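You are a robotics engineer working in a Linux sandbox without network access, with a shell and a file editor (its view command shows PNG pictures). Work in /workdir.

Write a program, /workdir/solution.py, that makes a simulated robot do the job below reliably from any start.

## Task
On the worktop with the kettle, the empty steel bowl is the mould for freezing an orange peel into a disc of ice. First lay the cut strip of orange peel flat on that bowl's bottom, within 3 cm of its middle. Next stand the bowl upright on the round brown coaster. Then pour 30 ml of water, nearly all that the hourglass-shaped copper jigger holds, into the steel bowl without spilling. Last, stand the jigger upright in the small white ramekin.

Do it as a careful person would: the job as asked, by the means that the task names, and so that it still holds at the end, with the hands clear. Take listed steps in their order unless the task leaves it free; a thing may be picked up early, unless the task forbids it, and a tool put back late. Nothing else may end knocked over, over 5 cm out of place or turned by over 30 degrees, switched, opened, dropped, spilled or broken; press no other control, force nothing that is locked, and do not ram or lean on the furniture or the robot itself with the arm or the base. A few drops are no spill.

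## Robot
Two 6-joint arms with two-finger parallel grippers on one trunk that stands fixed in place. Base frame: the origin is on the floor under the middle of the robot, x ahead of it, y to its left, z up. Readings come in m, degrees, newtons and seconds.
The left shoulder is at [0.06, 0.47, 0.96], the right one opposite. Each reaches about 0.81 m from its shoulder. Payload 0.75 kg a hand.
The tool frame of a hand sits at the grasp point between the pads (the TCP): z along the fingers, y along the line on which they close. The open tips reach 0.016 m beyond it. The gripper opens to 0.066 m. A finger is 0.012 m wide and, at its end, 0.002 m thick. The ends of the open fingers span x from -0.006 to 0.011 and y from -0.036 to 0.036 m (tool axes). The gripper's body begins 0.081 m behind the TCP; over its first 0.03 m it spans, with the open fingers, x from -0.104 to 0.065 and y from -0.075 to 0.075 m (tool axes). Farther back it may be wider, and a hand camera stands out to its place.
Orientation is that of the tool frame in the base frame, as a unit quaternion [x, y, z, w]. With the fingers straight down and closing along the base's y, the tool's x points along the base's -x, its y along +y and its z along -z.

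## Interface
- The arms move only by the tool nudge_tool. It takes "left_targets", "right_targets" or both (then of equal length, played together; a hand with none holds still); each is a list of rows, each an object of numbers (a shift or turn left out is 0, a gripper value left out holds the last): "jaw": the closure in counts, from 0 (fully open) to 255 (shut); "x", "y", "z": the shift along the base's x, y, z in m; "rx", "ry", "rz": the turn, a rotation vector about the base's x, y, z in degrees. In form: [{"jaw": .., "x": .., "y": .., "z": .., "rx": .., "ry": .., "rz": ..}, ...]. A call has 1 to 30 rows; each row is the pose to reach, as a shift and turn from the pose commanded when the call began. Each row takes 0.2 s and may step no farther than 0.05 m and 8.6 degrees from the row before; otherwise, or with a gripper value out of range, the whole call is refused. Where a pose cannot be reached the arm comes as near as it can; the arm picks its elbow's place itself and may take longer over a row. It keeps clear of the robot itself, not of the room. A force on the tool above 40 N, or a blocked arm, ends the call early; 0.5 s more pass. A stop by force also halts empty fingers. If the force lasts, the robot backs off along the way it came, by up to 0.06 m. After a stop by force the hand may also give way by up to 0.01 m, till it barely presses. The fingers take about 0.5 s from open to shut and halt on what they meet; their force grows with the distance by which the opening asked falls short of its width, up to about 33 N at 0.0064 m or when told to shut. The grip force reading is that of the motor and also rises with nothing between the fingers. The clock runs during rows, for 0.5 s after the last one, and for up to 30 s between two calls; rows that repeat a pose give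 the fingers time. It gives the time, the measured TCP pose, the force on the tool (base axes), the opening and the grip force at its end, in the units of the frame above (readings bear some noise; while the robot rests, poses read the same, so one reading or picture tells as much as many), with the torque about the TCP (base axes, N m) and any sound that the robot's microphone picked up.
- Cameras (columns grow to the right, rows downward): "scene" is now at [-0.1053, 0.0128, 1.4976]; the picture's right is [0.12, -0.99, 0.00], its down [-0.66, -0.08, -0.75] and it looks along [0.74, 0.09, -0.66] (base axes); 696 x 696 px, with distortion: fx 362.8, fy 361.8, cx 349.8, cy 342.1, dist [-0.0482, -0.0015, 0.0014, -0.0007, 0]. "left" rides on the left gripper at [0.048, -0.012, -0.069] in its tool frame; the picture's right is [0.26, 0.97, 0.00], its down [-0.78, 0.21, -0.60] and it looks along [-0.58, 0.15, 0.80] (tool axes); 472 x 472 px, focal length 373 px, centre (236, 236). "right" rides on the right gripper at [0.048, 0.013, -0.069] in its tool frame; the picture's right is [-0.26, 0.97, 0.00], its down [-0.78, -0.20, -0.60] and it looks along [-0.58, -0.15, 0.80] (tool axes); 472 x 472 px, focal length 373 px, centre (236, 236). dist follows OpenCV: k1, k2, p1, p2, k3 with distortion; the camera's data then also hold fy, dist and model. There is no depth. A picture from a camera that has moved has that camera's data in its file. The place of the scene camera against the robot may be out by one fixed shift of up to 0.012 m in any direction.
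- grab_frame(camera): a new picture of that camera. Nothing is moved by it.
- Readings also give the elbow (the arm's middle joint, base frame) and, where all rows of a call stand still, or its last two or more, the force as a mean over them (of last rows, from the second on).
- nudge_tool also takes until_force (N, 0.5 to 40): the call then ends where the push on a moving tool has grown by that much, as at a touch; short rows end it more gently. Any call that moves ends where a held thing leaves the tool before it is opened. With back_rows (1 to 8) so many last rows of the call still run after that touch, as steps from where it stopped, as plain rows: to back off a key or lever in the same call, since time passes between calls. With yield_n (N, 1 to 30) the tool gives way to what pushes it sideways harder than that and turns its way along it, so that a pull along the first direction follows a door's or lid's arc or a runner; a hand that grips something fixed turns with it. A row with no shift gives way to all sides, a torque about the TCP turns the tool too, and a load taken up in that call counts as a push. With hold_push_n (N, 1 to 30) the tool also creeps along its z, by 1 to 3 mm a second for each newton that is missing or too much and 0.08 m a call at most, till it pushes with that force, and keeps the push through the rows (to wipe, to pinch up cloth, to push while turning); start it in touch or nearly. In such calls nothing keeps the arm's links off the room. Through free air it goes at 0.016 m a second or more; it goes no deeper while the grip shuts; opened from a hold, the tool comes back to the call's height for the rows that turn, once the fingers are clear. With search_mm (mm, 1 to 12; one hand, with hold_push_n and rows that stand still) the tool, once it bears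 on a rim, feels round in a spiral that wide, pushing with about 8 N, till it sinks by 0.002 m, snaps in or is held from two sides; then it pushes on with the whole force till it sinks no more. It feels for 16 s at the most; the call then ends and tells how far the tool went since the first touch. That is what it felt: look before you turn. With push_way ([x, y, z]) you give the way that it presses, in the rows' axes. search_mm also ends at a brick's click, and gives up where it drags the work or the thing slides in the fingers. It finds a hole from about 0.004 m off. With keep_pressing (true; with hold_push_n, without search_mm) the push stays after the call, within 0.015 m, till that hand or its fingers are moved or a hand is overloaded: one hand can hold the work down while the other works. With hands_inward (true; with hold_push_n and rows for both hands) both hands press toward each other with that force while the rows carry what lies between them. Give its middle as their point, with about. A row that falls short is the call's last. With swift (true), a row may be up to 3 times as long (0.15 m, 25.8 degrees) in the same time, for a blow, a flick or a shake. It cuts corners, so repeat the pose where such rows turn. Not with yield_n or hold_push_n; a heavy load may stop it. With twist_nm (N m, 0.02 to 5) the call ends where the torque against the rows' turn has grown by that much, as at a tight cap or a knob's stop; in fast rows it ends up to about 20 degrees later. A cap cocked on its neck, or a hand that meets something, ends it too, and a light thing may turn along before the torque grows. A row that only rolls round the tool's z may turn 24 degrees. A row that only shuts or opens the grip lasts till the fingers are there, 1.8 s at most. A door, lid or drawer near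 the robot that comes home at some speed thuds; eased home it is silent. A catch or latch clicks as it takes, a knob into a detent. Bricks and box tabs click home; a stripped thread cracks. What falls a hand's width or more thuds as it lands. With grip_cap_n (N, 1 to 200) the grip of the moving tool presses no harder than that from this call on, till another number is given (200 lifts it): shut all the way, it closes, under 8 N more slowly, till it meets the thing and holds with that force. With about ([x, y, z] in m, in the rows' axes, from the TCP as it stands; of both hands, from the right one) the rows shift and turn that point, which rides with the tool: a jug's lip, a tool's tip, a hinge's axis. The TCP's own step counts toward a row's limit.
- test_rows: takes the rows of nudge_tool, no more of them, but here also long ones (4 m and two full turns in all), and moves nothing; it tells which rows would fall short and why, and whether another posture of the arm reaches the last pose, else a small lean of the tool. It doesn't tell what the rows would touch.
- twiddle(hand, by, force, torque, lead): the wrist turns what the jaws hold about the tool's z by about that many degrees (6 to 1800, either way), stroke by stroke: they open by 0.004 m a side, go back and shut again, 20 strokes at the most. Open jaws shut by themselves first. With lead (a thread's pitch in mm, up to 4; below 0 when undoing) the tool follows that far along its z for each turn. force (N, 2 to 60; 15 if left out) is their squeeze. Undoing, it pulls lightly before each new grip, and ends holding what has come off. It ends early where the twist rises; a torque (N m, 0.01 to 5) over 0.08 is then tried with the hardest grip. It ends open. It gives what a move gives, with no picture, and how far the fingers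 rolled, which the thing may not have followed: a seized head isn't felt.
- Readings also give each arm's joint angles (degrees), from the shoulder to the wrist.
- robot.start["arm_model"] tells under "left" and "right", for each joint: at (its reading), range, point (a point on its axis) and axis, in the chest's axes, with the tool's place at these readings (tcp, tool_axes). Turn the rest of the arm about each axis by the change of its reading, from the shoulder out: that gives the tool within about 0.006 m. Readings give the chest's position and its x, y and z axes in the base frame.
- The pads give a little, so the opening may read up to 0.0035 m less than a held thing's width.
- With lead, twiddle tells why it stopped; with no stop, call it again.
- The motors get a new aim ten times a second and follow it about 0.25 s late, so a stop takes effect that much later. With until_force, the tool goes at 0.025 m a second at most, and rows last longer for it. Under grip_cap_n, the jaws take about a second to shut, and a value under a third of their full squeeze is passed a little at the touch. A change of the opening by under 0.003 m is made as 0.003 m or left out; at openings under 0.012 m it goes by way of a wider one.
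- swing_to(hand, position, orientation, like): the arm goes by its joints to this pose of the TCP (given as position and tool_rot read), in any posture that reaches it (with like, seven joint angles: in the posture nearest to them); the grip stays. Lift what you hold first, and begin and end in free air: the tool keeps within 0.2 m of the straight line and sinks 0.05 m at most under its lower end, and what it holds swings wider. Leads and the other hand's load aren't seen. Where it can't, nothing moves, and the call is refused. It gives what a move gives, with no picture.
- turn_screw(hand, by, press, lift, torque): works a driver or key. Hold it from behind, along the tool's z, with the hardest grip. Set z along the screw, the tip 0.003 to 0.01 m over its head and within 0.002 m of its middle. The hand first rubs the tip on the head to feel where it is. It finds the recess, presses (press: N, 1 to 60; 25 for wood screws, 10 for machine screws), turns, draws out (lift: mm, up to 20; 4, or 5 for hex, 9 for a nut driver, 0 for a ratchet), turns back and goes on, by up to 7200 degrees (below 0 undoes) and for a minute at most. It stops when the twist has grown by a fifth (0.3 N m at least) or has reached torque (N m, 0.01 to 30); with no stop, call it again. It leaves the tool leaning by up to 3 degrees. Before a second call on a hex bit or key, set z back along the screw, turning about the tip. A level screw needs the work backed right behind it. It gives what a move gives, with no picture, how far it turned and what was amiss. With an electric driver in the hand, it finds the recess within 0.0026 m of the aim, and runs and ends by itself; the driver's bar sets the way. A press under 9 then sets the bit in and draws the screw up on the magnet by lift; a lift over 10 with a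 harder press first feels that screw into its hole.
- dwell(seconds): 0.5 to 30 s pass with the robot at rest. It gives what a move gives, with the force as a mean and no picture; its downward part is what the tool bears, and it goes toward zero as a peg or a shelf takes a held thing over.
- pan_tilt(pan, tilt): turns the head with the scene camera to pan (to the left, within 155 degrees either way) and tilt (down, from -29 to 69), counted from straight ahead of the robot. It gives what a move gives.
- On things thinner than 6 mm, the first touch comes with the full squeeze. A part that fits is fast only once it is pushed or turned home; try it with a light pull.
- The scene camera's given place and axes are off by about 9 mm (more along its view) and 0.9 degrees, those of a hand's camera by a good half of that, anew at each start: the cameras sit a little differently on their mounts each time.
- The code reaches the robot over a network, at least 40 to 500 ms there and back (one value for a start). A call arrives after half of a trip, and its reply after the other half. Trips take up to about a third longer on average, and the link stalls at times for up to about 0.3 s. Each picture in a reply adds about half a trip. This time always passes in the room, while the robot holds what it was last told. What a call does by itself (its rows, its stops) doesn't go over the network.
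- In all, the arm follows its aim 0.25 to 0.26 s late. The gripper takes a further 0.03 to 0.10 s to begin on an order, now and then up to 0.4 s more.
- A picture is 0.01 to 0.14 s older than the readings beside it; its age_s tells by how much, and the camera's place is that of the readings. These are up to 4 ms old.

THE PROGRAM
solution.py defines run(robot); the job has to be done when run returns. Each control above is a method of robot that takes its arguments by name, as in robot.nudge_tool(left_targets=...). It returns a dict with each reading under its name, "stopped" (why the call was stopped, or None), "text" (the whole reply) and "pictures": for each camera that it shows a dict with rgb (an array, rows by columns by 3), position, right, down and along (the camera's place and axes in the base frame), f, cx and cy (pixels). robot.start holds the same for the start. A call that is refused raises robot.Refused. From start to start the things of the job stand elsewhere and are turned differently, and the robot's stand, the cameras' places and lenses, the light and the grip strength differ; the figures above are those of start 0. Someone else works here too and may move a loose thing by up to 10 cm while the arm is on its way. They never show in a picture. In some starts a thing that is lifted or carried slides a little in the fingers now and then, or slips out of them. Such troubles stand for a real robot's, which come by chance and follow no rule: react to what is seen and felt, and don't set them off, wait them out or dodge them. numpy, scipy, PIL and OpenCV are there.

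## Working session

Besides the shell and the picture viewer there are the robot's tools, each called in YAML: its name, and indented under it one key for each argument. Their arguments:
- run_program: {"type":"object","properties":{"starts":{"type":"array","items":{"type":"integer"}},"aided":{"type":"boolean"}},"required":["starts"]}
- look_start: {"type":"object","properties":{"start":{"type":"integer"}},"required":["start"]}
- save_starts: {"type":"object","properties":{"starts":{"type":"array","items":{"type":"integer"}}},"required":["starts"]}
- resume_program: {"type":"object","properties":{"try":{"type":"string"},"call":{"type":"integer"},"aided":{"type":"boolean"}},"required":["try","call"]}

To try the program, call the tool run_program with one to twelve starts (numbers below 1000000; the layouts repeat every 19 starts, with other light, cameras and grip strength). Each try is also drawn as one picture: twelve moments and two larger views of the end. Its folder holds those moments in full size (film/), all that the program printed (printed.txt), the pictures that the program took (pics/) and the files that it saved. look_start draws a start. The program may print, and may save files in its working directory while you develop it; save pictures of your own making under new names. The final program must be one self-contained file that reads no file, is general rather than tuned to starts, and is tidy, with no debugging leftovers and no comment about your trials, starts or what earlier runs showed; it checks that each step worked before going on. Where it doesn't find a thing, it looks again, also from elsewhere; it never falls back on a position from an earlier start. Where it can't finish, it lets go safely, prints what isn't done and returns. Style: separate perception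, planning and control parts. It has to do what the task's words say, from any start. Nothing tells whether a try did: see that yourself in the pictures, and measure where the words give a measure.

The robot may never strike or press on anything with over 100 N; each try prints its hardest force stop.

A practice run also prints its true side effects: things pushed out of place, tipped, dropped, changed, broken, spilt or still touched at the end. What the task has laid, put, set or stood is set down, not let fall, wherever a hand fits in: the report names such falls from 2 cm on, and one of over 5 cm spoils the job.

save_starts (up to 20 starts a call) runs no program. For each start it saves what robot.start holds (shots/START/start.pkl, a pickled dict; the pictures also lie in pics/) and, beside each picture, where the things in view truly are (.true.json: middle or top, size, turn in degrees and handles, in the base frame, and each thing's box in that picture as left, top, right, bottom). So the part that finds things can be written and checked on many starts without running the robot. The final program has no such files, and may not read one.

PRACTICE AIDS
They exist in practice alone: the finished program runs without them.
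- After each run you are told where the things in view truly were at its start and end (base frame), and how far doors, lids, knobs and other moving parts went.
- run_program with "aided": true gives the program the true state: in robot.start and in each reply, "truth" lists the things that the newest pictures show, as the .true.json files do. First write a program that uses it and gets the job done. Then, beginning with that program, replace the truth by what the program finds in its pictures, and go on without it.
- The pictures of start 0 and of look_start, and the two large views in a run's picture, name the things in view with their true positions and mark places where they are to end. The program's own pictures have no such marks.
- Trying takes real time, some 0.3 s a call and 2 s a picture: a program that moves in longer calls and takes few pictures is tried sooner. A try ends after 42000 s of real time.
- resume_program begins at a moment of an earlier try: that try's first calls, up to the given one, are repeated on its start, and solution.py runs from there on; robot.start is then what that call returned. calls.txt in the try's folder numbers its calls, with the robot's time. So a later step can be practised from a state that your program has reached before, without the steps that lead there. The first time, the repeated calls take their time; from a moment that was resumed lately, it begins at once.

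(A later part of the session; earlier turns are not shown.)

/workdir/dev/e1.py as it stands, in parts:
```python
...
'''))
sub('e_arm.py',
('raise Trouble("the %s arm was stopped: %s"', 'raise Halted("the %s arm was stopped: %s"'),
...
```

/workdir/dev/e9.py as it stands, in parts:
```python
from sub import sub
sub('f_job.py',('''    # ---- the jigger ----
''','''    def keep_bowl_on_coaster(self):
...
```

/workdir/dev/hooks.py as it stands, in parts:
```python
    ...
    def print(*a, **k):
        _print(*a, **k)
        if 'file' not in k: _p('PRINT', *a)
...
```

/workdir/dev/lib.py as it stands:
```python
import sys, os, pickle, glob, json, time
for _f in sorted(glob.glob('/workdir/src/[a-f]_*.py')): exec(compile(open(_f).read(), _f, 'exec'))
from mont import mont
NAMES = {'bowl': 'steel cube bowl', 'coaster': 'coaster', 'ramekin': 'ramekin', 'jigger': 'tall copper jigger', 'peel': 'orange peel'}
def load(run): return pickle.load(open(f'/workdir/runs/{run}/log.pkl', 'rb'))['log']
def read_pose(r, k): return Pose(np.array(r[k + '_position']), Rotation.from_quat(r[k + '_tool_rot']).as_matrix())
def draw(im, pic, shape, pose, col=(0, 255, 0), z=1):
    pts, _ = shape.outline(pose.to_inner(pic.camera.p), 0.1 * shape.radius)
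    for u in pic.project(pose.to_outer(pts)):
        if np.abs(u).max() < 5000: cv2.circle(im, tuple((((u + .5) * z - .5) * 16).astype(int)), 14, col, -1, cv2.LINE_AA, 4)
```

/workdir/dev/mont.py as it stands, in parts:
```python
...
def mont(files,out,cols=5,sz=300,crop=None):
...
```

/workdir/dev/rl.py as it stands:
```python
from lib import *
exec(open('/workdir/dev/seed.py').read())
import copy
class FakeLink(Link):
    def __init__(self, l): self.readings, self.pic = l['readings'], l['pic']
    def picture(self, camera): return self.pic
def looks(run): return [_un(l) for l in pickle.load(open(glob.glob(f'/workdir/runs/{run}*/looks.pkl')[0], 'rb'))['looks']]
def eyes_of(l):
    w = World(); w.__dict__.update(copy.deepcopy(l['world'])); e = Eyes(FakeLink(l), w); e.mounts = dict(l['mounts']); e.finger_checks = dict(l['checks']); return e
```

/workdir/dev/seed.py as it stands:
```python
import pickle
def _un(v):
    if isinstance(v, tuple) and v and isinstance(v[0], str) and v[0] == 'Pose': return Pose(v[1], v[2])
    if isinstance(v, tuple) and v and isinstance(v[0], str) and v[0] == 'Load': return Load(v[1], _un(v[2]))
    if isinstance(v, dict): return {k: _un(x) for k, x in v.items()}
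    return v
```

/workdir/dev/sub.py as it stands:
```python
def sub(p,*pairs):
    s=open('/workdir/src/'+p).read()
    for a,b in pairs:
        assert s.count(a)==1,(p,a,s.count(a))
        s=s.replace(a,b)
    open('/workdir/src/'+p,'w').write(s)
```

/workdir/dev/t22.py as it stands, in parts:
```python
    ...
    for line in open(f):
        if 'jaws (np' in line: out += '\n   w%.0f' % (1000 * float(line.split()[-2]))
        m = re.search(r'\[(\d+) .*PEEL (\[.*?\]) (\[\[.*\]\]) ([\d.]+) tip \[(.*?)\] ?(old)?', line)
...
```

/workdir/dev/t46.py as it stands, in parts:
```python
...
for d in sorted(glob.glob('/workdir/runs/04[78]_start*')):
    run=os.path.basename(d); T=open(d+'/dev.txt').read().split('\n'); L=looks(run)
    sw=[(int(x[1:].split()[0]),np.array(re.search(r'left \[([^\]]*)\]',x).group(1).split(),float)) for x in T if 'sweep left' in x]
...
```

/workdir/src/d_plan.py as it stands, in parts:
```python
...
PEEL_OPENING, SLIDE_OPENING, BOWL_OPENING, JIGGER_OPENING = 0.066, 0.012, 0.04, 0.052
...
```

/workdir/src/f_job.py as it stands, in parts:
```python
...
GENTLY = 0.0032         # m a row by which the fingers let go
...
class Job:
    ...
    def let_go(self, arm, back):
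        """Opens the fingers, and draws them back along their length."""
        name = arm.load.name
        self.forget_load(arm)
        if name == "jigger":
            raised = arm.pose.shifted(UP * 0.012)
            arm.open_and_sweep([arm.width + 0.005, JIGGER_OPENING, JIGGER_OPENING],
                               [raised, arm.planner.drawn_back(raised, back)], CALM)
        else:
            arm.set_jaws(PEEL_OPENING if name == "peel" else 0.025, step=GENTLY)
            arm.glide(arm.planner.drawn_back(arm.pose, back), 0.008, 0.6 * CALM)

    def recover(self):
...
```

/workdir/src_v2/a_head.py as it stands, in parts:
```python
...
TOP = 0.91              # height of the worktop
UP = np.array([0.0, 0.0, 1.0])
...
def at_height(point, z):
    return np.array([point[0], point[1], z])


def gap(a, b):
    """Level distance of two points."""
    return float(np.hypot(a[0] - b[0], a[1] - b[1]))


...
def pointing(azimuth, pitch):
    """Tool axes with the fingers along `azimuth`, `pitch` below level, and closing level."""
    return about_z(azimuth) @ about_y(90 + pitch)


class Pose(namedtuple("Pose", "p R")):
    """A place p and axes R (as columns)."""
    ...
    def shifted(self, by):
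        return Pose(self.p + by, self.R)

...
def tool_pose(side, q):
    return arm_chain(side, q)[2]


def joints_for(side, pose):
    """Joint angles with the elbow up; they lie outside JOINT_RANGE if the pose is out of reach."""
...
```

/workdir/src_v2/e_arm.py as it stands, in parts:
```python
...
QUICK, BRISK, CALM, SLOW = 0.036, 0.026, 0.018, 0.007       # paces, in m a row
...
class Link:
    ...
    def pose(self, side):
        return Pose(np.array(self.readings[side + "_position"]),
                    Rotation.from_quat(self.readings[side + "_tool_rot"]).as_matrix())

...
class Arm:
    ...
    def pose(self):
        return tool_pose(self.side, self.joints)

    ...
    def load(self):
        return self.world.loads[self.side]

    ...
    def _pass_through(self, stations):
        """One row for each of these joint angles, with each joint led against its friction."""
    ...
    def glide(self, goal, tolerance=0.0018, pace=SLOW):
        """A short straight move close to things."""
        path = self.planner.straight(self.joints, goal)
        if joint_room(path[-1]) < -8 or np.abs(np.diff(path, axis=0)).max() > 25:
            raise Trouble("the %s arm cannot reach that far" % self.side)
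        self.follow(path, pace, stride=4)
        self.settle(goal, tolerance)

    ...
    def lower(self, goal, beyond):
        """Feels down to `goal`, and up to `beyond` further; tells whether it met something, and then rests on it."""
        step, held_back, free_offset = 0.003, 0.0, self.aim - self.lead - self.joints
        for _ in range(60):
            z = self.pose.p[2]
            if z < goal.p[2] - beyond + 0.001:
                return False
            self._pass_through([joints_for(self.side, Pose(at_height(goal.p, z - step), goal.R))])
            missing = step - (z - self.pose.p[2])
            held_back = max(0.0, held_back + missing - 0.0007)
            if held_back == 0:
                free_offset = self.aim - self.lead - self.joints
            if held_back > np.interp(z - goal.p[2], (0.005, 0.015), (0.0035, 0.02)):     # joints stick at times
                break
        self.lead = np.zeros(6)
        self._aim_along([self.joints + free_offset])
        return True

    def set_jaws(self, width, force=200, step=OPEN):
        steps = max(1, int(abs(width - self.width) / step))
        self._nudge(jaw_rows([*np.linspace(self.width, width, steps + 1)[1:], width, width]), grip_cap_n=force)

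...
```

```bash
cd /workdir/dev && cat > t48.py <<'E'
from rl import *
import re
np.set_printoptions(suppress=True,precision=1,linewidth=200)
for run in sys.argv[1:]:
    d='/workdir/runs/'+run; T=open(d+'/dev.txt').read().split('\n'); M=pickle.load(open(d+'/looks.pkl','rb'))['moves']
    for i,x in enumerate(T):
        if 'lower' in x and 'jaws (np' in T[i+1]:
            c0=int(T[i-1][1:].split()[0]); c1=int(x[1:].split()[0]); print(run,x[x.index('lower'):],T[i+1][-12:])
            mm=[m for m in M if c0<=m[0]<=c1+1]; z0=tool_pose('left',mm[0][4]).p[2]
            print('   z  ',np.array([1000*(tool_pose('left',m[4]).p[2]-z0) for m in mm]))
            print('   aim',np.array([1000*(tool_pose('left',m[2]).p[2]-tool_pose('left',m[4]).p[2]) for m in mm]))
            print('   Fz ',np.array([m[5][2] for m in mm]))
E
python3 t48.py 049_start576 049_start610 049_start614 049_start623 049_start582 049_start615
```

```text
049_start576 lower True err (-1 0 -2) ) 0.0333 0.2
   z   [  0.   -7.3 -13.4 -13.5 -13.6 -13.1  -8.9]
   aim [-3.6 13.3 16.5 13.6 10.7 11.8  7.6]
   Fz  [ 5.5  2.7  4.4  4.   3.  -5.1 -1. ]
049_start576 lower True err (-0 -0 7) ) 0.0342 0.1
   z   [ 0.  -2.9 -4.  -5.5 -6.7 -9.8 -9.8 -7.2 -8.1]
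   aim [20.9  8.   6.1  4.6  2.8  2.9 -0.1 13.6 14.5]
   Fz  [ 3.8  2.5  4.4  2.9  3.5  3.7  2.5 -2.8  1.8]
049_start576 lower True err (1 -1 2) ) 0.0306 0.0
   z   [  0.   -3.6  -5.9  -7.9  -9.7  -9.9 -13.2 -14.2 -14.6 -11.  -10.2]
   aim [20.2 20.9 20.2  6.7  5.5  2.7  3.   1.  -1.6 12.3 11.5]
   Fz  [ 2.7  2.7 -2.8  2.3 -1.4  3.9  5.  -1.6  2.4 -5.2 -1.2]
049_start576 lower True err (-0 0 0) ) 0.0314 2.9
   z   [ 0.  -1.8 -5.3 -8.5 -9.5 -9.9 -9.9 -9.8 -9.9]
   aim [ -2.6  -3.8  -3.3  -3.1  -5.1  -7.7 -10.7   5.    5.1]
   Fz  [ 5.9  5.5  5.   5.9  6.8 11.8 10.8  0.3  2.3]
049_start576 lower True err (-1 -1 4) ) 0.0333 0.0
   z   [ 0.  -1.4 -5.9 -5.8 -7.2 -7.3 -6.7 -5.5]
   aim [21.1 19.5  8.   4.8  3.3  0.3 15.7 14.5]
   Fz  [ 0.9  1.9 -2.7  2.2  1.3  4.4  1.3 -6.3]
049_start576 lower True err (1 0 -0) ) 0.0336 0.3
   z   [  0.   -4.9  -8.3  -9.4 -11.3 -12.4 -12.3 -11.6  -9.4]
   aim [ 1.4 -0.4 -0.  -1.9 -3.  -4.9 -8.   7.6  5.4]
   Fz  [-5.2  4.9  5.2  5.9  5.5 14.9 11.8 -5.4 -2.1]
049_start610 lower True err (-2 0 7) ) 0.0361 0.1
   z   [ 0.  -9.6 -7.3 -5.1 -1.7]
   aim [13.5 20.9 15.6 13.6 10.2]
   Fz  [ 0.4  1.1 -4.2 -4.3  3.2]
049_start610 lower True err (1 -1 2) ) 0.0329 0.0
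   z   [  0.   -3.7 -10.1 -12.4 -10.8  -9.2  -6.6]
   aim [ 2.2  2.9 19.2  5.6  4.4 12.7 10.1]
   Fz  [ 2.6  0.4  0.2  3.9 -2.3 -2.9 -4.2]
049_start610 lower True err (0 0 -3) ) 0.0317 1.9
   z   [  0.   -3.   -7.2 -10.3 -12.5 -14.3 -14.4 -14.6 -14.5 -14.5]
   aim [ 0.5  0.5  1.8  1.9  1.1 -0.1 -2.9 -5.7  9.6  9.6]
   Fz  [ 7.1  6.1  6.6  6.   4.9  6.1 10.6  9.3 -2.2  0.5]
049_start610 lower True err (1 0 -4) ) 0.0322 1.1
   z   [  0.   -3.9  -9.3 -10.1 -13.1 -15.8 -16.1 -16.2 -16.2 -16.3]
   aim [-0.7  0.2  2.6  0.4  0.5  0.2 -2.5 -5.4 10.3 10.4]
   Fz  [ 5.3  4.4  5.1  5.2  4.6  2.4 11.  10.5  1.9 -0.5]
049_start614 lower True err (0 1 5) ) 0.0333 0.0
   z   [ 0.   0.2 -3.1 -3.6 -5.7 -7.  -6.4 -7.1 -4.1]
   aim [22.3 19.1  6.8  4.3  3.4  1.7 -1.9 18.7 15.7]
   Fz  [-0.9  1.2 -1.6  4.   5.4 -3.5  3.4  0.4  0.7]
049_start614 lower True err (2 1 1) ) 0.0335 0.9
   z   [  0.   -4.6  -5.5 -10.8 -13.3 -13.5 -11.7 -10.5 -12. ]
   aim [20.2 18.4 16.3 18.6 18.2  2.8  1.  12.7 14.2]
   Fz  [-2.3 -0.4  2.8  1.3  3.1  4.7 -0.8  1.1 -0.6]
049_start614 lower True err (0 1 2) ) 0.0335 0.5
   z   [  0.    0.2   0.3   1.   -3.6  -5.9  -9.3 -10.7  -9.6  -8.2]
   aim [ 6.8  3.6  4.1  0.4 -1.6 -2.3 -2.   9.3 13.7 12.3]
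   Fz  [ 3.5 -1.5 -1.  -4.5  2.8  4.1  3.9  6.7 -6.3  0.1]
049_start623 lower True err (1 -1 6) ) 0.0336 0.0
   z   [ 0.  -1.4 -4.9 -5.4 -5.5 -6.3 -4.6  0.3]
   aim [23.  18.1 18.6  3.7  0.8 -1.5 12.8  7.9]
   Fz  [-7.6  2.   0.4 -4.  -3.7  5.8 -5.2 -0.2]
049_start623 lower True err (0 0 -3) ) 0.0333 1.1
   z   [  0.   -9.6 -11.2 -14.7 -15.1 -15.2 -14.7 -14.4]
   aim [12.9 19.6 18.2 18.7  3.6  0.7 14.  13.7]
   Fz  [ 2.7  1.1  0.9  1.5  9.8 11.4 -5.4 -3.2]
049_start623 lower True err (1 2 0) ) 0.0324 0.9
   z   [  0.   -4.3 -10.  -12.2 -12.2 -12.4 -10.4 -10.1]
   aim [-3.2  1.7 13.5 -0.  -3.  -5.8  7.   6.7]
   Fz  [ 5.9 -0.3  1.6  8.8  6.5 12.7 -0.2 -0.1]
049_start582 lower True err (2 0 2) ) 0.0344 1.1
   z   [  0.   -4.   -8.3  -9.3 -11.3 -11.4  -9.9  -8.9]
   aim [11.2  8.7 10.1 -3.5 -4.4 -7.7  4.3  3.3]
   Fz  [-6.3  3.3  3.2  5.5  7.6 13.4 -4.9 -1.9]
049_start582 lower True err (1 0 -0) ) 0.0315 1.9
   z   [  0.   -2.8  -6.   -9.1 -11.2 -11.3 -11.2 -11.3 -11.3]
   aim [ -4.1  -4.3  -4.1  -4.1  -5.   -7.9 -11.    3.5   3.5]
   Fz  [ 6.8  6.8  6.1  6.9  5.9 17.9 18.5  2.6  2. ]
049_start615 lower True err (1 1 -5) ) 0.0331 3.6
   z   [  0.   -3.7  -5.1  -7.2 -10.3 -14.9 -17.1 -17.2 -17.3 -17.1 -17.3]
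   aim [ -6.   -5.7  -7.3  -7.9  -7.9  -6.6  -7.1 -10.  -12.9   1.1   1.3]
   Fz  [ 7.   5.6  7.6  6.3  7.7  7.3  6.8 14.  13.6  4.2  1.6]
049_start615 lower True err (0 -1 0) ) 0.0348 1.4
   z   [  0.   -3.8  -5.6  -8.9 -10.2 -10.5 -10.3 -10.1 -10.5]
   aim [ -1.9  -4.7  -5.9  -5.6   5.  -10.   -9.7   2.1   2.5]
   Fz  [-2.7  5.5  5.8  5.6  6.8  8.2  3.7  5.5  1.6]
```

```bash
cd /workdir/dev && cat > t49.py <<'E'
from rl import *
for run in sys.argv[1:]:
    L=looks(run); last=None
    for l in L:
        t=l['truth'].get(NAMES['bowl'])
        if t and t['at']==l['call']:
            if last is None or gap(t['centre'],last[1])>0.002: print(run,'between',last and last[0],l['call'],t['centre'])
            last=(l['call'],t['centre'])
E
python3 t49.py 049_start615 049_start634 049_start586 049_start610; cd ..; for s in 634 ; do echo == $s; sed -n '/>> pick_peel/,$p' runs/049_start$s/dev.txt | grep -vE "jaws \(0.066|>> find" | sed 's/ | [a-z]*W*:.*//; s/| d(.*//' | cut -c1-130 | head -48; done
```

```text
049_start615 between None 2 [0.356, 0.212, 0.938]
049_start615 between 28 51 [0.359, 0.222, 0.938]
049_start634 between None 2 [0.356, 0.212, 0.938]
049_start634 between 26 48 [0.361, 0.224, 0.938]
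049_start586 between None 2 [0.397, 0.266, 0.938]
049_start586 between 23 45 [0.399, 0.269, 0.938]
049_start586 between 103 111 [0.39, 0.271, 0.938]
049_start610 between None 2 [0.652, 0.183, 0.938]
049_start610 between 191 198 [0.635, 0.192, 0.938]
== 634
[17 25s] >> pick_peel
[18 27s]    aslant cost 47.0 pointed end up lean 8
[22 35s]    travel left [0.335 0.084 0.976] err (-0 1 -2) q [-51.  24.  73.  -8.  83. -85.]
[23 35s] look scene ('peel',) b(-2 3) c(1 3) j(4 -3) r(2 2)
[24 35s] look left ('peel',) p(-2 1) 
[24 35s]    aslant cost 45.4 pointed end up lean 8
[25 38s]    glide left [0.333 0.085 0.961] err (-1 0 3) 0.2
[26 38s] look left ('peel',) p(-2 1) 
[27 40s]    glide left [0.333 0.085 0.939] err (-1 -2 0) 0.5
[35 48s]    lower True err (1 1 -4)
[36 51s] !!! time: 51.3 | left_position: [0.3352, 0.079, 0.9259] | left_tool_rot: [-0.309, 0.948, -0.036, -0.071] | left_ft_force:
[39 54s]    glide left [0.333 0.086 0.951] err (1 0 2) 0.4
[40 54s] >> roll_peel
[47 73s]    travel left [0.513 0.263 0.976] err (2 1 3) q [-24.  28.  66.  -1.  84.  40.]
[48 73s]    put bowl [0.356 0.229 0.967] was [0.352 0.217 0.91 ]
[48 73s] look scene () b(-3 6) c(-1 4) j(3 -2) r(0 3) | held tilt 10.4 true None err (-5 2 7)
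[55 83s]    sweep left [0.507 0.276 0.965] err (0 2 -0) [-1.4, -1.2, 5.2]
[61 92s]    sweep left [0.475 0.341 0.936] err (-1 -1 1) [2.6, 0.5, -8.5]
[61 92s]    put peel [0.479 0.329 0.927] was None
[63 97s]    glide left [0.475 0.34  0.998] err (2 -3 -1) 1.0
[66 103s]    travel left [0.421 0.336 1.022] err (3 -4 4) q [-21.   2.  95.  -0.  77.  -1.]
[67 103s] look left ('peel',) p(1 5) 
[67 103s] PRINT Trouble: the peel has not turned over
[67 103s] >> recover
[67 103s] >> turn_peel
[68 103s] look scene ('peel',) b(-3 6) c(-1 4) j(2 -2) r(0 3)
[69 107s]    travel left [0.28  0.498 1.16 ] err (3 2 0) q [  8. -23.  94.  -0. 108.   7.]
[70 108s]    travel right [ 0.28  -0.498  1.16 ] err (4 1 -2) q [ -7. -23.  94.   1. 108.  -7.]
[71 108s] look scene ('peel',) b(-3 6) c(-1 4) j(2 -2) r(0 3)
[73 113s]    travel left [0.413 0.327 1.097] err (-2 -1 -1) q [-23.   1.  82.   0.  92.  -3.]
[74 113s] look left ('peel',) p(1 4) b(-3 3) 
[75 116s]    travel left [0.28  0.498 1.16 ] err (1 -1 -0) q [  7. -24.  94.  -0. 108.   7.]
[78 121s]    travel left [0.254 0.287 1.135] err (-1 1 -0) q [-47. -34. 111.   4.  75.  -9.]
[79 121s] look left ('peel', 'bowl', 'coaster') p(1 3) b(-2 2) c(-0 1) 
[81 126s]    travel left [0.462 0.32  1.022] err (-4 -1 2) q [-21.  10.  85.   1.  81.  -3.]
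[82 126s] look left ('peel',) p(1 3) 
[82 126s] >> pick_peel
[83 128s]    aslant cost 23.6 pointed end up lean 18
[84 130s]    travel left [0.532 0.304 0.975] err (2 -2 -3) q [-21.  51.  28.   5. 119.  15.]
[85 130s] look scene ('peel',) b(-2 2) c(-0 1) j(2 -5) r(0 -1)
[86 130s] look left ('peel',) p(-0 3) 
[86 130s]    aslant cost 21.9 pointed end up lean 18
[88 134s]    glide left [0.531 0.304 0.961] err (-1 0 1) 0.4
[89 134s] look left ('peel',) p(-1 3) 
[92 139s]    glide left [0.531 0.304 0.938] err (-0 0 -0) 0.5
[99 146s]    lower True err (-1 -0 1)
[100 149s]    jaws (np.float64(0.034870075175934455), 7) 0.0335 1.3
[102 151s]    glide left [0.53  0.303 0.952] err (1 -0 1) 0.2
```

```bash
cd /workdir; for s in 586 ; do echo == $s; sed -n '/>> pick_peel/,$p' runs/049_start$s/dev.txt | grep -vE "jaws \(0.066|>> find" | sed 's/ | [a-z]*W*:.*//; s/| d(.*//' | cut -c1-130 | head -40; done;  sed -n '/>> lay_peel/,$p' runs/049_start610/dev.txt | grep -vE "jaws \(0.066|>> find" | sed 's/ | [a-z]*W*:.*//; s/| d(.*//' | cut -c1-130 | tail -36
```

```text
== 586
[16 20s] >> pick_peel
[17 21s]    aslant cost 28.1 pointed end up lean 18
[19 26s]    travel left [0.333 0.129 0.975] err (0 1 -1) q [-44.  21.  80. -16.  87. -66.]
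[20 26s] look scene ('peel',) p(-11 -7) b(-11 -4) c(-11 -6) j(-7 -10) r(-10 -6)
[21 26s] look left ('peel',) p(-11 -4) b(-12 -2) c(-11 -4) 
[21 26s]    aslant cost 29.2 pointed end up lean 18
[22 28s]    glide left [0.334 0.127 0.961] err (1 -1 1) 0.9
[23 28s] look left ('peel',) p(-11 -4) 
[24 30s]    glide left [0.334 0.127 0.938] err (-0 0 0) 0.2
[32 36s]    lower True err (-1 -1 -1)
[33 40s]    jaws (np.float64(0.03447056051460945), 7) 0.0329 2.7
[36 43s]    glide left [0.335 0.127 0.951] err (1 -1 1) 0.3
[37 43s] >> roll_peel
[44 61s]    travel left [0.538 0.256 0.976] err (-0 -0 0) q [-23.  35.  54.  -2.  90.  68.]
[45 61s] look scene () b(-14 -4) c(-11 -4) j(-7 -8) r(-11 -4) | held tilt 19.9 true None err (-9 -3 6)
[52 70s]    sweep left [0.539 0.27  0.965] err (0 -0 -0) [4.8, -1.8, 5.2]
[58 78s]    sweep left [0.54  0.342 0.936] err (2 0 1) [7.1, 1.3, -6.0]
[58 78s]    put peel [0.542 0.33  0.927] was None
[60 82s]    glide left [0.542 0.342 0.998] err (-2 -0 -2) 0.5
[64 90s]    travel left [0.483 0.333 1.022] err (0 -1 0) q [-18.  14.  80.   0.  82.  -2.]
[65 90s] look left ('peel',) p(-8 -2) 
[65 90s] PRINT step None skin up True
[65 90s] >> lay_peel
[66 90s] look left ('peel',) p(-8 -2) 
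[68 92s]    travel left [0.482 0.327 1.022] err (1 -0 1) q [-19.  14.  79.   0.  82.  -2.]
[69 92s] look left ('peel',) p(-8 -2) 
[69 92s] >> pick_peel
[72 98s]    travel left [0.541 0.323 0.991] err (1 0 -0) q [-17.  31.  59.   0.  91.  71.]
[73 98s] look scene ('peel',) b(-13 -3) c(-11 -4) j(-6 -8) r(-10 -3)
[74 98s] look left ('peel',) p(-8 -2) 
[75 100s]    glide left [0.541 0.323 0.972] err (1 -0 -2) 0.5
[76 100s] look left ('peel',) p(-8 -2) 
[78 102s]    glide left [0.541 0.323 0.938] err (-1 -0 -1) 0.1
[85 108s]    lower True err (-1 1 2)
[86 111s]    jaws (np.float64(0.03375481255910256), 7) 0.0333 0.7
[89 113s]    glide left [0.541 0.323 0.952] err (1 -1 -2) 0.2
[95 121s]    travel left [0.386 0.266 1.008] err (-2 1 4) q [-32.   4.  94.   1.  80.  69.]
[96 121s] look scene ('bowl',) b(-13 -4) c(-10 -4) j(-6 -9) r(-10 -4) | held tilt 0.9 true None err (-10 -3 -4)
[97 121s] look left ('bowl',) b(-9 -5) c(-9 -5) r(-9 -6) 
[99 122s]    glide left [0.39  0.264 1.008] err (-0 0 -2) 0.3
[148 225s]    travel left [0.456 0.128 0.992] err (-0 -0 1) q [-30.  29.  66. -30.  80. -97.]
[149 225s] look scene ('peel',) b(9 -7) c(5 -6) j(6 -8) r(4 -10)
[150 225s] look left ('peel',) p(4 -7) 
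[152 229s]    glide left [0.457 0.127 0.972] err (0 0 -1) 0.4
[153 229s] look left ('peel',) p(4 -7) 
[155 232s]    glide left [0.457 0.127 0.939] err (-1 -1 1) 0.4
[163 240s]    lower True err (1 0 -4)
[164 244s]    jaws (np.float64(0.03326460033810048), 7) 0.0322 1.1
[167 247s]    glide left [0.458 0.128 0.95 ] err (1 -1 1) 0.5
[173 258s]    travel left [0.647 0.186 1.006] err (0 0 -1) q [ -23.   47.   32.   -9.   72. -164.]
[174 258s] look scene ('bowl',) b(9 -6) c(5 -6) j(5 -8) r(4 -10) | held tilt 0.7 true None err (9 -7 -5)
[175 258s]    put bowl [0.66  0.165 0.957] was [0.661 0.177 0.91 ]
[175 258s] look left ('bowl',) b(10 -19) 
[177 263s]    travel left [0.654 0.172 1.01 ] err (-1 0 -2) q [ -22.   43.   42.  -19.   59. -142.]
[178 263s] look scene ('bowl',) b(12 -13) c(6 -7) j(6 -9) r(4 -11) | held tilt 9.8 true None err (11 -4 -2)
[179 263s] look left ('bowl',) b(9 -10) 
[181 268s]    travel left [0.647 0.182 1.006] err (1 -1 -0) q [ -24.   47.   31.   -8.   72. -164.]
[182 268s] look scene ('bowl',) b(10 -9) c(6 -7) j(6 -8) r(4 -11) | held tilt 0.3 true None err (10 -6 -3)
[183 268s] look left ('bowl',) b(9 -9) 
[186 272s]    glide left [0.647 0.183 1.006] err (-1 0 -2) 0.9
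[190 278s]    glide left [0.647 0.183 0.942] err (0 0 0) 0.5
[191 278s] look scene ('bowl',) b(10 -8) c(6 -7) j(6 -8) r(3 -11) | held tilt 0.5 true None err (10 -5 -5)
[194 281s]    lower False err (0 1 -2)
[194 281s] >> let_go
[194 281s]    put peel [0.655 0.179 0.914] was None
[197 288s]    glide left [0.617 0.207 0.995] err (-0 -1 0) 0.3
[198 288s] look left ('peel',) p(12 -8) 
[198 288s] PRINT Trouble: the peel does not lie in the middle of the bowl
[198 288s] >> recover
[199 290s]    jaws (0.078,) 0.066 0.1
[200 291s]    glide left [0.617 0.206 1.005] err (0 1 1) 0.2
[203 296s]    glide left [0.591 0.227 1.062] err (-0 -0 -0) 0.2
[203 296s] >> lay_peel
[204 296s]    put bowl [0.645 0.184 0.967] was [0.661 0.175 0.91 ]
[204 296s] look left ('peel',) p(11 -7) b(8 -8) 
[204 296s] PRINT step None skin up True
```

```bash
cd /workdir; tail -14 runs/049_start586/dev.txt | cut -c1-200; ls runs/049_start586/film; cd dev; python3 - <<'E'
from rl import *
np.set_printoptions(suppress=True,precision=3,linewidth=200)
M=pickle.load(open('../runs/049_start586/looks.pkl','rb'))['moves']
for m in M[-11:]: print(m[0],tool_pose('left',m[4]).p,tool_pose('left',m[2]).p,m[5],m[6])
f=sorted(glob.glob('../runs/049_start586/pics/*.png'))[-8:]
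mont(f,'../pics/v.png',4,340)
E
```

```text
[89 113s]    glide left [0.541 0.323 0.952] err (1 -1 -2) 0.2
[95 121s]    travel left [0.386 0.266 1.008] err (-2 1 4) q [-32.   4.  94.   1.  80.  69.]
[96 121s] look scene ('bowl',) b(-13 -4) c(-10 -4) j(-6 -9) r(-10 -4) | held tilt 0.9 true None err (-10 -3 -4) | j:0.62/0.97/1.00 c:0.69/0.99/1.00 b:0.47/0.88/0.77 r:0.46/0.84/1.00
[97 121s] look left ('bowl',) b(-9 -5) c(-9 -5) r(-9 -6) | d(-2 3 2)(0.0 0.6 0.2) je(0.1 -0.3 -0.1 -0.2 3.1 0.4) | held tilt 0.5 true None err (-11 0 -2) | b:0.22/0.70/0.29 c:0.62/0.99/0.58 r:0.22/0.5
[99 122s]    glide left [0.39  0.264 1.008] err (-0 0 -2) 0.3
[102 126s]    glide left [0.39  0.264 0.944] err (-0 0 -0) 0.2
[103 126s] look scene ('bowl',) b(-9 -5) c(-9 -6) j(-6 -10) r(-9 -6) | held tilt 0.2 true None err (-10 -0 -3) | j:0.62/0.97/1.00 c:0.69/0.99/1.00 b:0.36/0.83/0.39 r:0.46/0.84/1.00
[107 130s]    lower False err (-0 -0 -2)
[107 130s] >> let_go
[107 130s]    put peel [0.39  0.263 0.915] was None
[108 132s]    jaws (0.066,) 0.0655 0.1
[110 135s]    glide left [0.39  0.263 1.007] err (1 -1 -0) 0.2
[111 135s] look left ('peel',) p(-6 -3) b(-1 -7) c(-9 -5) r(-9 -6) | d(3 -0 1)(0.1 -0.9 -0.8) je(0.1 -0.1 -0.3 0.3 2.3 1.2) | b:0.42/0.98/0.29 c:0.67/0.97/1.00 r:0.21/0.58/0.25
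[111 135s] PRINT step None skin up True
00_0s.png
01_8s.png
02_14s.png
03_26s.png
04_40s.png
05_60s.png
06_67s.png
07_86s.png
08_98s.png
09_111s.png
10_121s.png
11_135s.png
99 [0.398 0.259 1.004] [0.403 0.254 1.004] [-14.0, 10.0, -6.8] 0.0333
100 [0.399 0.257 0.988] [0.4   0.256 0.983] [2.4, -0.8, 7.2] 0.0333
101 [0.397 0.259 0.96 ] [0.399 0.259 0.954] [1.7, -1.6, 6.3] 0.0333
102 [0.398 0.259 0.942] [0.4   0.258 0.936] [2.3, -2.1, 7.1] 0.0333
104 [0.398 0.259 0.938] [0.4   0.256 0.933] [2.1, -0.9, 6.6] 0.0333
105 [0.398 0.259 0.935] [0.4   0.256 0.93 ] [2.8, -1.5, 6.9] 0.0333
106 [0.398 0.259 0.933] [0.399 0.256 0.927] [3.9, -1.1, 7.6] 0.0333
107 [0.397 0.259 0.93 ] [0.399 0.257 0.924] [-2.5, 1.5, 6.4] 0.0333
108 [0.398 0.258 0.93 ] [0.399 0.257 0.924] [5.7, -2.3, 11.9] 0.0655
109 [0.396 0.26  0.968] [0.401 0.256 0.982] [-1.0, 0.2, -8.7] 0.0656
110 [0.398 0.258 1.005] [0.4   0.255 1.02 ] [0.5, 2.2, -9.7] 0.0656
```

View /workdir/pics/v.png

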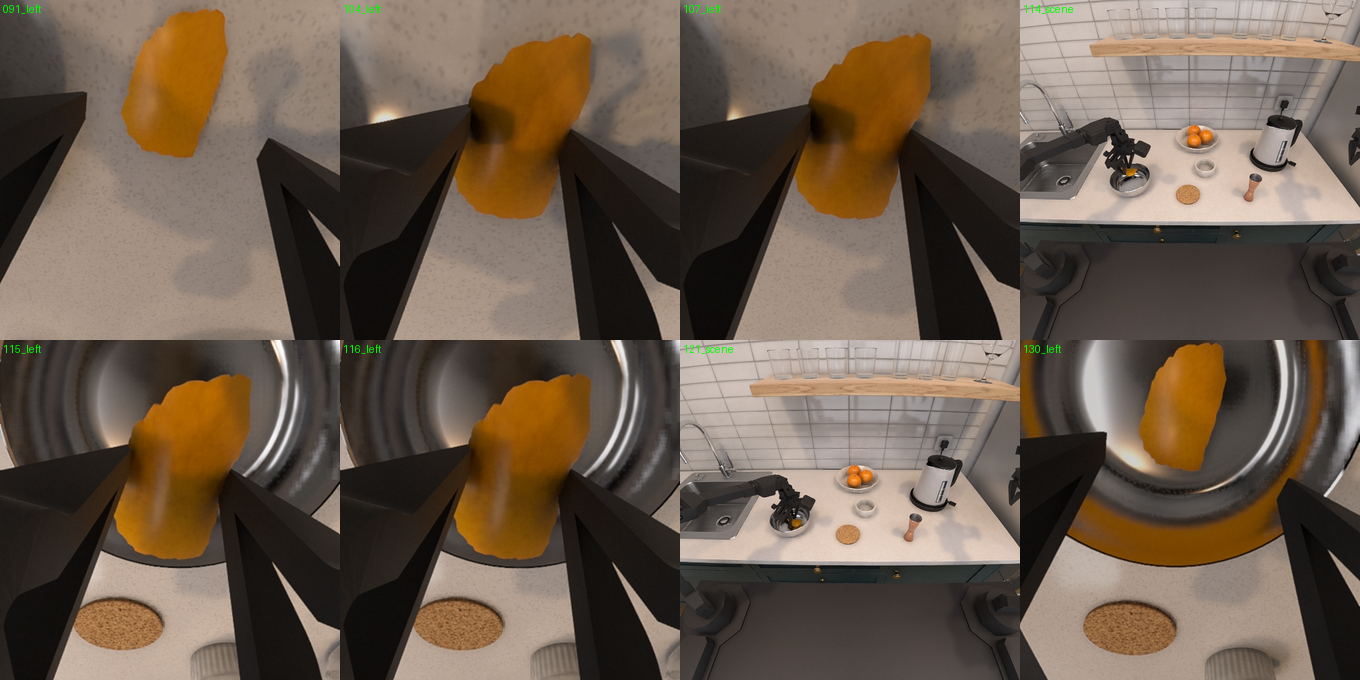

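```bash
cd /workdir/dev && cat > e10.py <<'E'
from sub import sub
sub('e_arm.py',('''        for _ in range(60):
            z = self.pose.p[2]
            if z < goal.p[2] - beyond + 0.001:
                return False
            self._pass_through([joints_for(self.side, Pose(at_height(goal.p, z - step), goal.R))])
            missing = step - (z - self.pose.p[2])
''','''        here = Pose(at_height(goal.p, self.pose.p[2]), goal.R)
        for _ in range(60):
            z = here.p[2]
            if z < goal.p[2] - beyond + 0.001:
                return False
            self._pass_through([joints_for(self.side, here.shifted(-UP * step))])
            here = self.pose        # no more steering from now on: a joint that turns back feels like a touch
            missing = step - (z - here.p[2])
'''))
sub('f_job.py',('''        """Opens the fingers, and draws them back along their length."""''','''        """Opens the fingers and draws them back."""'''),
('''        else:
            arm.set_jaws(PEEL_OPENING if name == "peel" else 0.025, step=GENTLY)
''','''        elif name == "peel":
            arm.set_jaws(PEEL_OPENING, step=GENTLY)
            arm.glide(arm.pose.shifted(UP * back), 0.008, 0.6 * CALM)
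        else:
            arm.set_jaws(0.025, step=GENTLY)
'''))
E
python3 e10.py; python3 - <<'E'
from lib import *
np.set_printoptions(suppress=True,precision=2,linewidth=200)
for p,az,lean in (((0.451,0.13,0.937),22,26),((0.447,0.119,0.939),22,8),((0.466,0.127,0.938),50,0),((0.35,0.13,0.937),22,38),((0.4,0.045,0.937),42,38),((0.647,0.183,0.942),-25,-28),((0.54,0.32,0.938),-90,0)):
    P=Pose(np.array(p),pointing(az,90+lean)); q=joints_for('left',P); print(q, joints_for('left',P.shifted(-UP*0.003))-q)
E
```

```text
[-33.05  48.13  41.72 -21.8  104.68 -57.92] [ 0.    0.    0.57  0.05 -0.53  0.22]
[-39.53  39.13  54.35  -7.03  90.35 -61.33] [ 0.    0.05  0.48  0.   -0.53  0.07]
[-40.19  38.13  55.96   0.    85.91 -90.19] [ 0.    0.06  0.47  0.   -0.53  0.  ]
[-36.04  32.65  74.   -31.62  94.96 -54.67] [ 0.    0.18  0.28  0.02 -0.39  0.24]
[-38.47  44.62  52.51 -37.38  90.2  -78.12] [ 0.    0.11  0.38  0.   -0.39  0.29]
[-26.23  46.83  43.81   0.66  61.37  -1.4 ] [ 0.    0.02  0.54  0.   -0.56 -0.01]
[-17.35  31.24  67.92  -0.    80.84  72.65] [ 0.    0.11  0.39 -0.   -0.5   0.  ]
```

```bash
cd /workdir/dev && python3 - <<'E'
from rl import *
np.set_printoptions(suppress=True,precision=2,linewidth=200,floatmode='fixed',sign=' ')
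for run,a,b in (('049_start576',22,31),('049_start576',63,72),('049_start610',25,33),('049_start623',23,32)):
    M=pickle.load(open(f'../runs/{run}/looks.pkl','rb'))['moves']; mm=[m for m in M if a<=m[0]<=b]; q0=mm[1][4]
    print(run,q0)
    for m in mm: print(m[0],'q',(m[4]-q0)[1:5],'aim-q',(m[2]-m[4])[1:5],'lead',np.sign(m[3][1:5]).astype(int),'z %.1f'%(1000*(tool_pose('left',m[4]).p[2]-TOP)),m[5],m[6])
E
```

```text
049_start576 [-33.06  48.80  40.09 -22.00 106.69 -59.06]
22 q [-0.93 -2.86 -0.59  2.86] aim-q [ 2.84 -4.42 -0.18  2.26] lead [ 1  1  1 -1] z 53.7 [3.7, -2.3, 5.7] 0.0659
24 q [ 0.00  0.00  0.00  0.00] aim-q [ 2.08 -3.12 -0.22  1.66] lead [ 1  1  1 -1] z 30.0 [3.7, -1.6, 5.5] 0.0659
25 q [ 0.09  1.30  0.19 -0.76] aim-q [-0.16 -2.42 -0.38  1.15] lead [-1  1  1 -1] z 22.7 [21.5, -13.1, 2.7] 0.0659
26 q [-0.47  3.47  0.16 -2.76] aim-q [-0.40 -2.60 -0.39  1.38] lead [-1  1  1 -1] z 16.6 [27.0, -18.6, 4.4] 0.0659
27 q [-0.65  3.86  0.04 -3.09] aim-q [-0.36 -2.16 -0.18  0.91] lead [-1  1  1 -1] z 16.5 [24.5, -17.3, 4.0] 0.0659
28 q [-0.77  4.07  0.08 -3.32] aim-q [-0.20 -1.92 -0.02  0.66] lead [-1  1  1 -1] z 16.4 [14.4, -10.3, 3.0] 0.0657
29 q [-1.08  4.56  0.06 -3.51] aim-q [ 0.61 -3.44 -0.57  1.87] lead [ 0  0  0  0] z 16.9 [-7.1, 4.6, -5.1] 0.0659
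30 q [-1.22  4.07 -0.20 -2.92] aim-q [ 0.75 -2.95 -0.31  1.29] lead [ 0  0  0  0] z 21.1 [0.4, -1.0, -1.0] 0.0333
049_start576 [-43.33  43.03  47.16   1.57  98.23  11.97]
63 q [-0.02 -0.54 -0.05  0.41] aim-q [-1.67 -1.14  0.85  0.12] lead [-1  1  1 -1] z 32.9 [24.5, -22.1, 3.8] 0.0659
64 q [ 0.00  0.00  0.00  0.00] aim-q [-0.12 -1.40  0.80  0.36] lead [ 1  1  1 -1] z 30.0 [9.3, -8.8, 2.5] 0.0659
65 q [-0.07  0.34 -0.05 -0.16] aim-q [ 0.12 -1.46  0.79  0.23] lead [ 1  1  1 -1] z 28.9 [10.1, -8.6, 4.4] 0.0659
66 q [ 0.07  0.38 -0.04 -0.33] aim-q [ 0.22 -1.35  0.78  0.06] lead [ 1  1  1 -1] z 27.4 [3.2, -3.8, 2.9] 0.0659
67 q [ 0.03  0.65 -0.10 -0.82] aim-q [ 0.37 -1.26  0.83  0.10] lead [ 1  1  1 -1] z 26.2 [4.1, -2.7, 3.5] 0.0659
68 q [ 0.00  1.30 -0.08 -1.44] aim-q [ 0.56 -1.61  0.85  0.54] lead [ 1  1  1 -1] z 23.1 [5.8, -6.5, 3.7] 0.0659
69 q [-0.07  1.44  0.02 -1.47] aim-q [ 0.86 -1.56  0.78  0.45] lead [ 1  1  1 -1] z 23.1 [-4.1, 3.3, 2.5] 0.0659
70 q [ 0.05  0.74 -0.16 -0.70] aim-q [-0.94 -1.05  0.78 -0.10] lead [ 0  0  0  0] z 25.7 [1.6, -0.8, -2.8] 0.0659
71 q [-0.16  1.26 -0.19 -1.37] aim-q [-0.72 -1.57  0.81  0.57] lead [ 0  0  0  0] z 24.8 [16.0, -14.2, 1.8] 0.0342
049_start610 [-40.46  51.97  40.94 -34.78 100.63 -72.85]
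25 q [ 0.04 -2.16  0.23  1.15] aim-q [-1.39  0.17 -0.79 -0.26] lead [-1  1  1 -1] z 23.0 [9.4, -6.8, 0.4] 0.066
26 q [ 0.00  0.00  0.00  0.00] aim-q [-1.48 -0.98 -1.25  0.58] lead [-1  1 -1 -1] z 13.4 [22.9, -19.4, 1.1] 0.066
27 q [ 0.04 -0.46 -0.19  0.41] aim-q [-1.46 -0.11 -0.97 -0.38] lead [-1  1 -1 -1] z 15.7 [-13.1, 10.1, -4.2] 0.066
28 q [-0.02 -0.71 -0.25  0.90] aim-q [-0.71 -1.07 -0.99  0.40] lead [ 0  0  0  0] z 17.9 [-15.2, 13.2, -4.3] 0.066
29 q [-0.08 -1.25 -0.33  1.40] aim-q [-0.66 -0.53 -0.92 -0.11] lead [ 0  0  0  0] z 21.3 [7.5, -5.8, 3.2] 0.0361
31 q [-0.22 -0.98 -0.34  1.09] aim-q [-0.52 -0.80 -0.91  0.21] lead [ 0  0  0  0] z 21.2 [8.1, -6.2, 3.0] 0.0485
32 q [ 0.04 -2.68 -0.67  2.68] aim-q [-0.00 -1.50 -0.77  0.71] lead [ 1 -1  0  1] z 28.1 [-20.6, 16.5, -4.2] 0.0485
33 q [ 1.52 -9.03 -1.26  7.08] aim-q [ 0.53 -1.85 -0.87  0.70] lead [ 1 -1 -1  1] z 46.3 [-25.0, 19.6, -4.7] 0.0485
049_start623 [-29.83  52.41  38.50 -30.74 111.28 -60.99]
24 q [ 0.29  0.69 -0.06 -0.65] aim-q [-0.14 -3.62 -0.46  1.80] lead [-1  1  1 -1] z 16.2 [30.1, -17.1, 1.6] 0.066
25 q [ 0.00  0.00  0.00  0.00] aim-q [-0.28 -4.41 -0.43  2.21] lead [-1 -1  1  1] z 22.1 [1.7, -0.7, -7.6] 0.066
26 q [ 0.08 -0.07  0.21 -0.54] aim-q [-0.46 -2.98 -0.45  1.29] lead [-1  1  1 -1] z 20.7 [30.9, -16.7, 2.0] 0.066
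27 q [-0.33  1.39  0.41 -1.43] aim-q [-0.21 -3.48 -0.62  1.64] lead [-1  1  1 -1] z 17.2 [28.9, -16.9, 0.4] 0.066
28 q [-0.28  1.35  0.39 -1.65] aim-q [ 1.42 -3.35 -0.64  1.67] lead [ 1  1  1 -1] z 16.7 [-21.3, 11.9, -4.0] 0.066
29 q [-0.26  1.39  0.27 -1.64] aim-q [ 1.65 -3.19 -0.52  1.62] lead [ 1  1  1 -1] z 16.6 [-25.7, 14.0, -3.7] 0.066
30 q [-0.26  1.53  0.35 -1.72] aim-q [ 1.89 -3.15 -0.48  1.63] lead [ 1  1  1 -1] z 15.8 [6.3, -3.3, 5.8] 0.066
31 q [-0.21  1.08  0.23 -1.56] aim-q [ 0.43 -3.37 -0.70  1.78] lead [ 0  0  0  0] z 17.5 [-13.5, 6.3, -5.2] 0.066
32 q [-0.29  0.24 -0.00 -1.16] aim-q [ 0.51 -2.54 -0.46  1.38] lead [ 0  0  0  0] z 22.4 [-2.9, 1.5, -0.2] 0.0336
```

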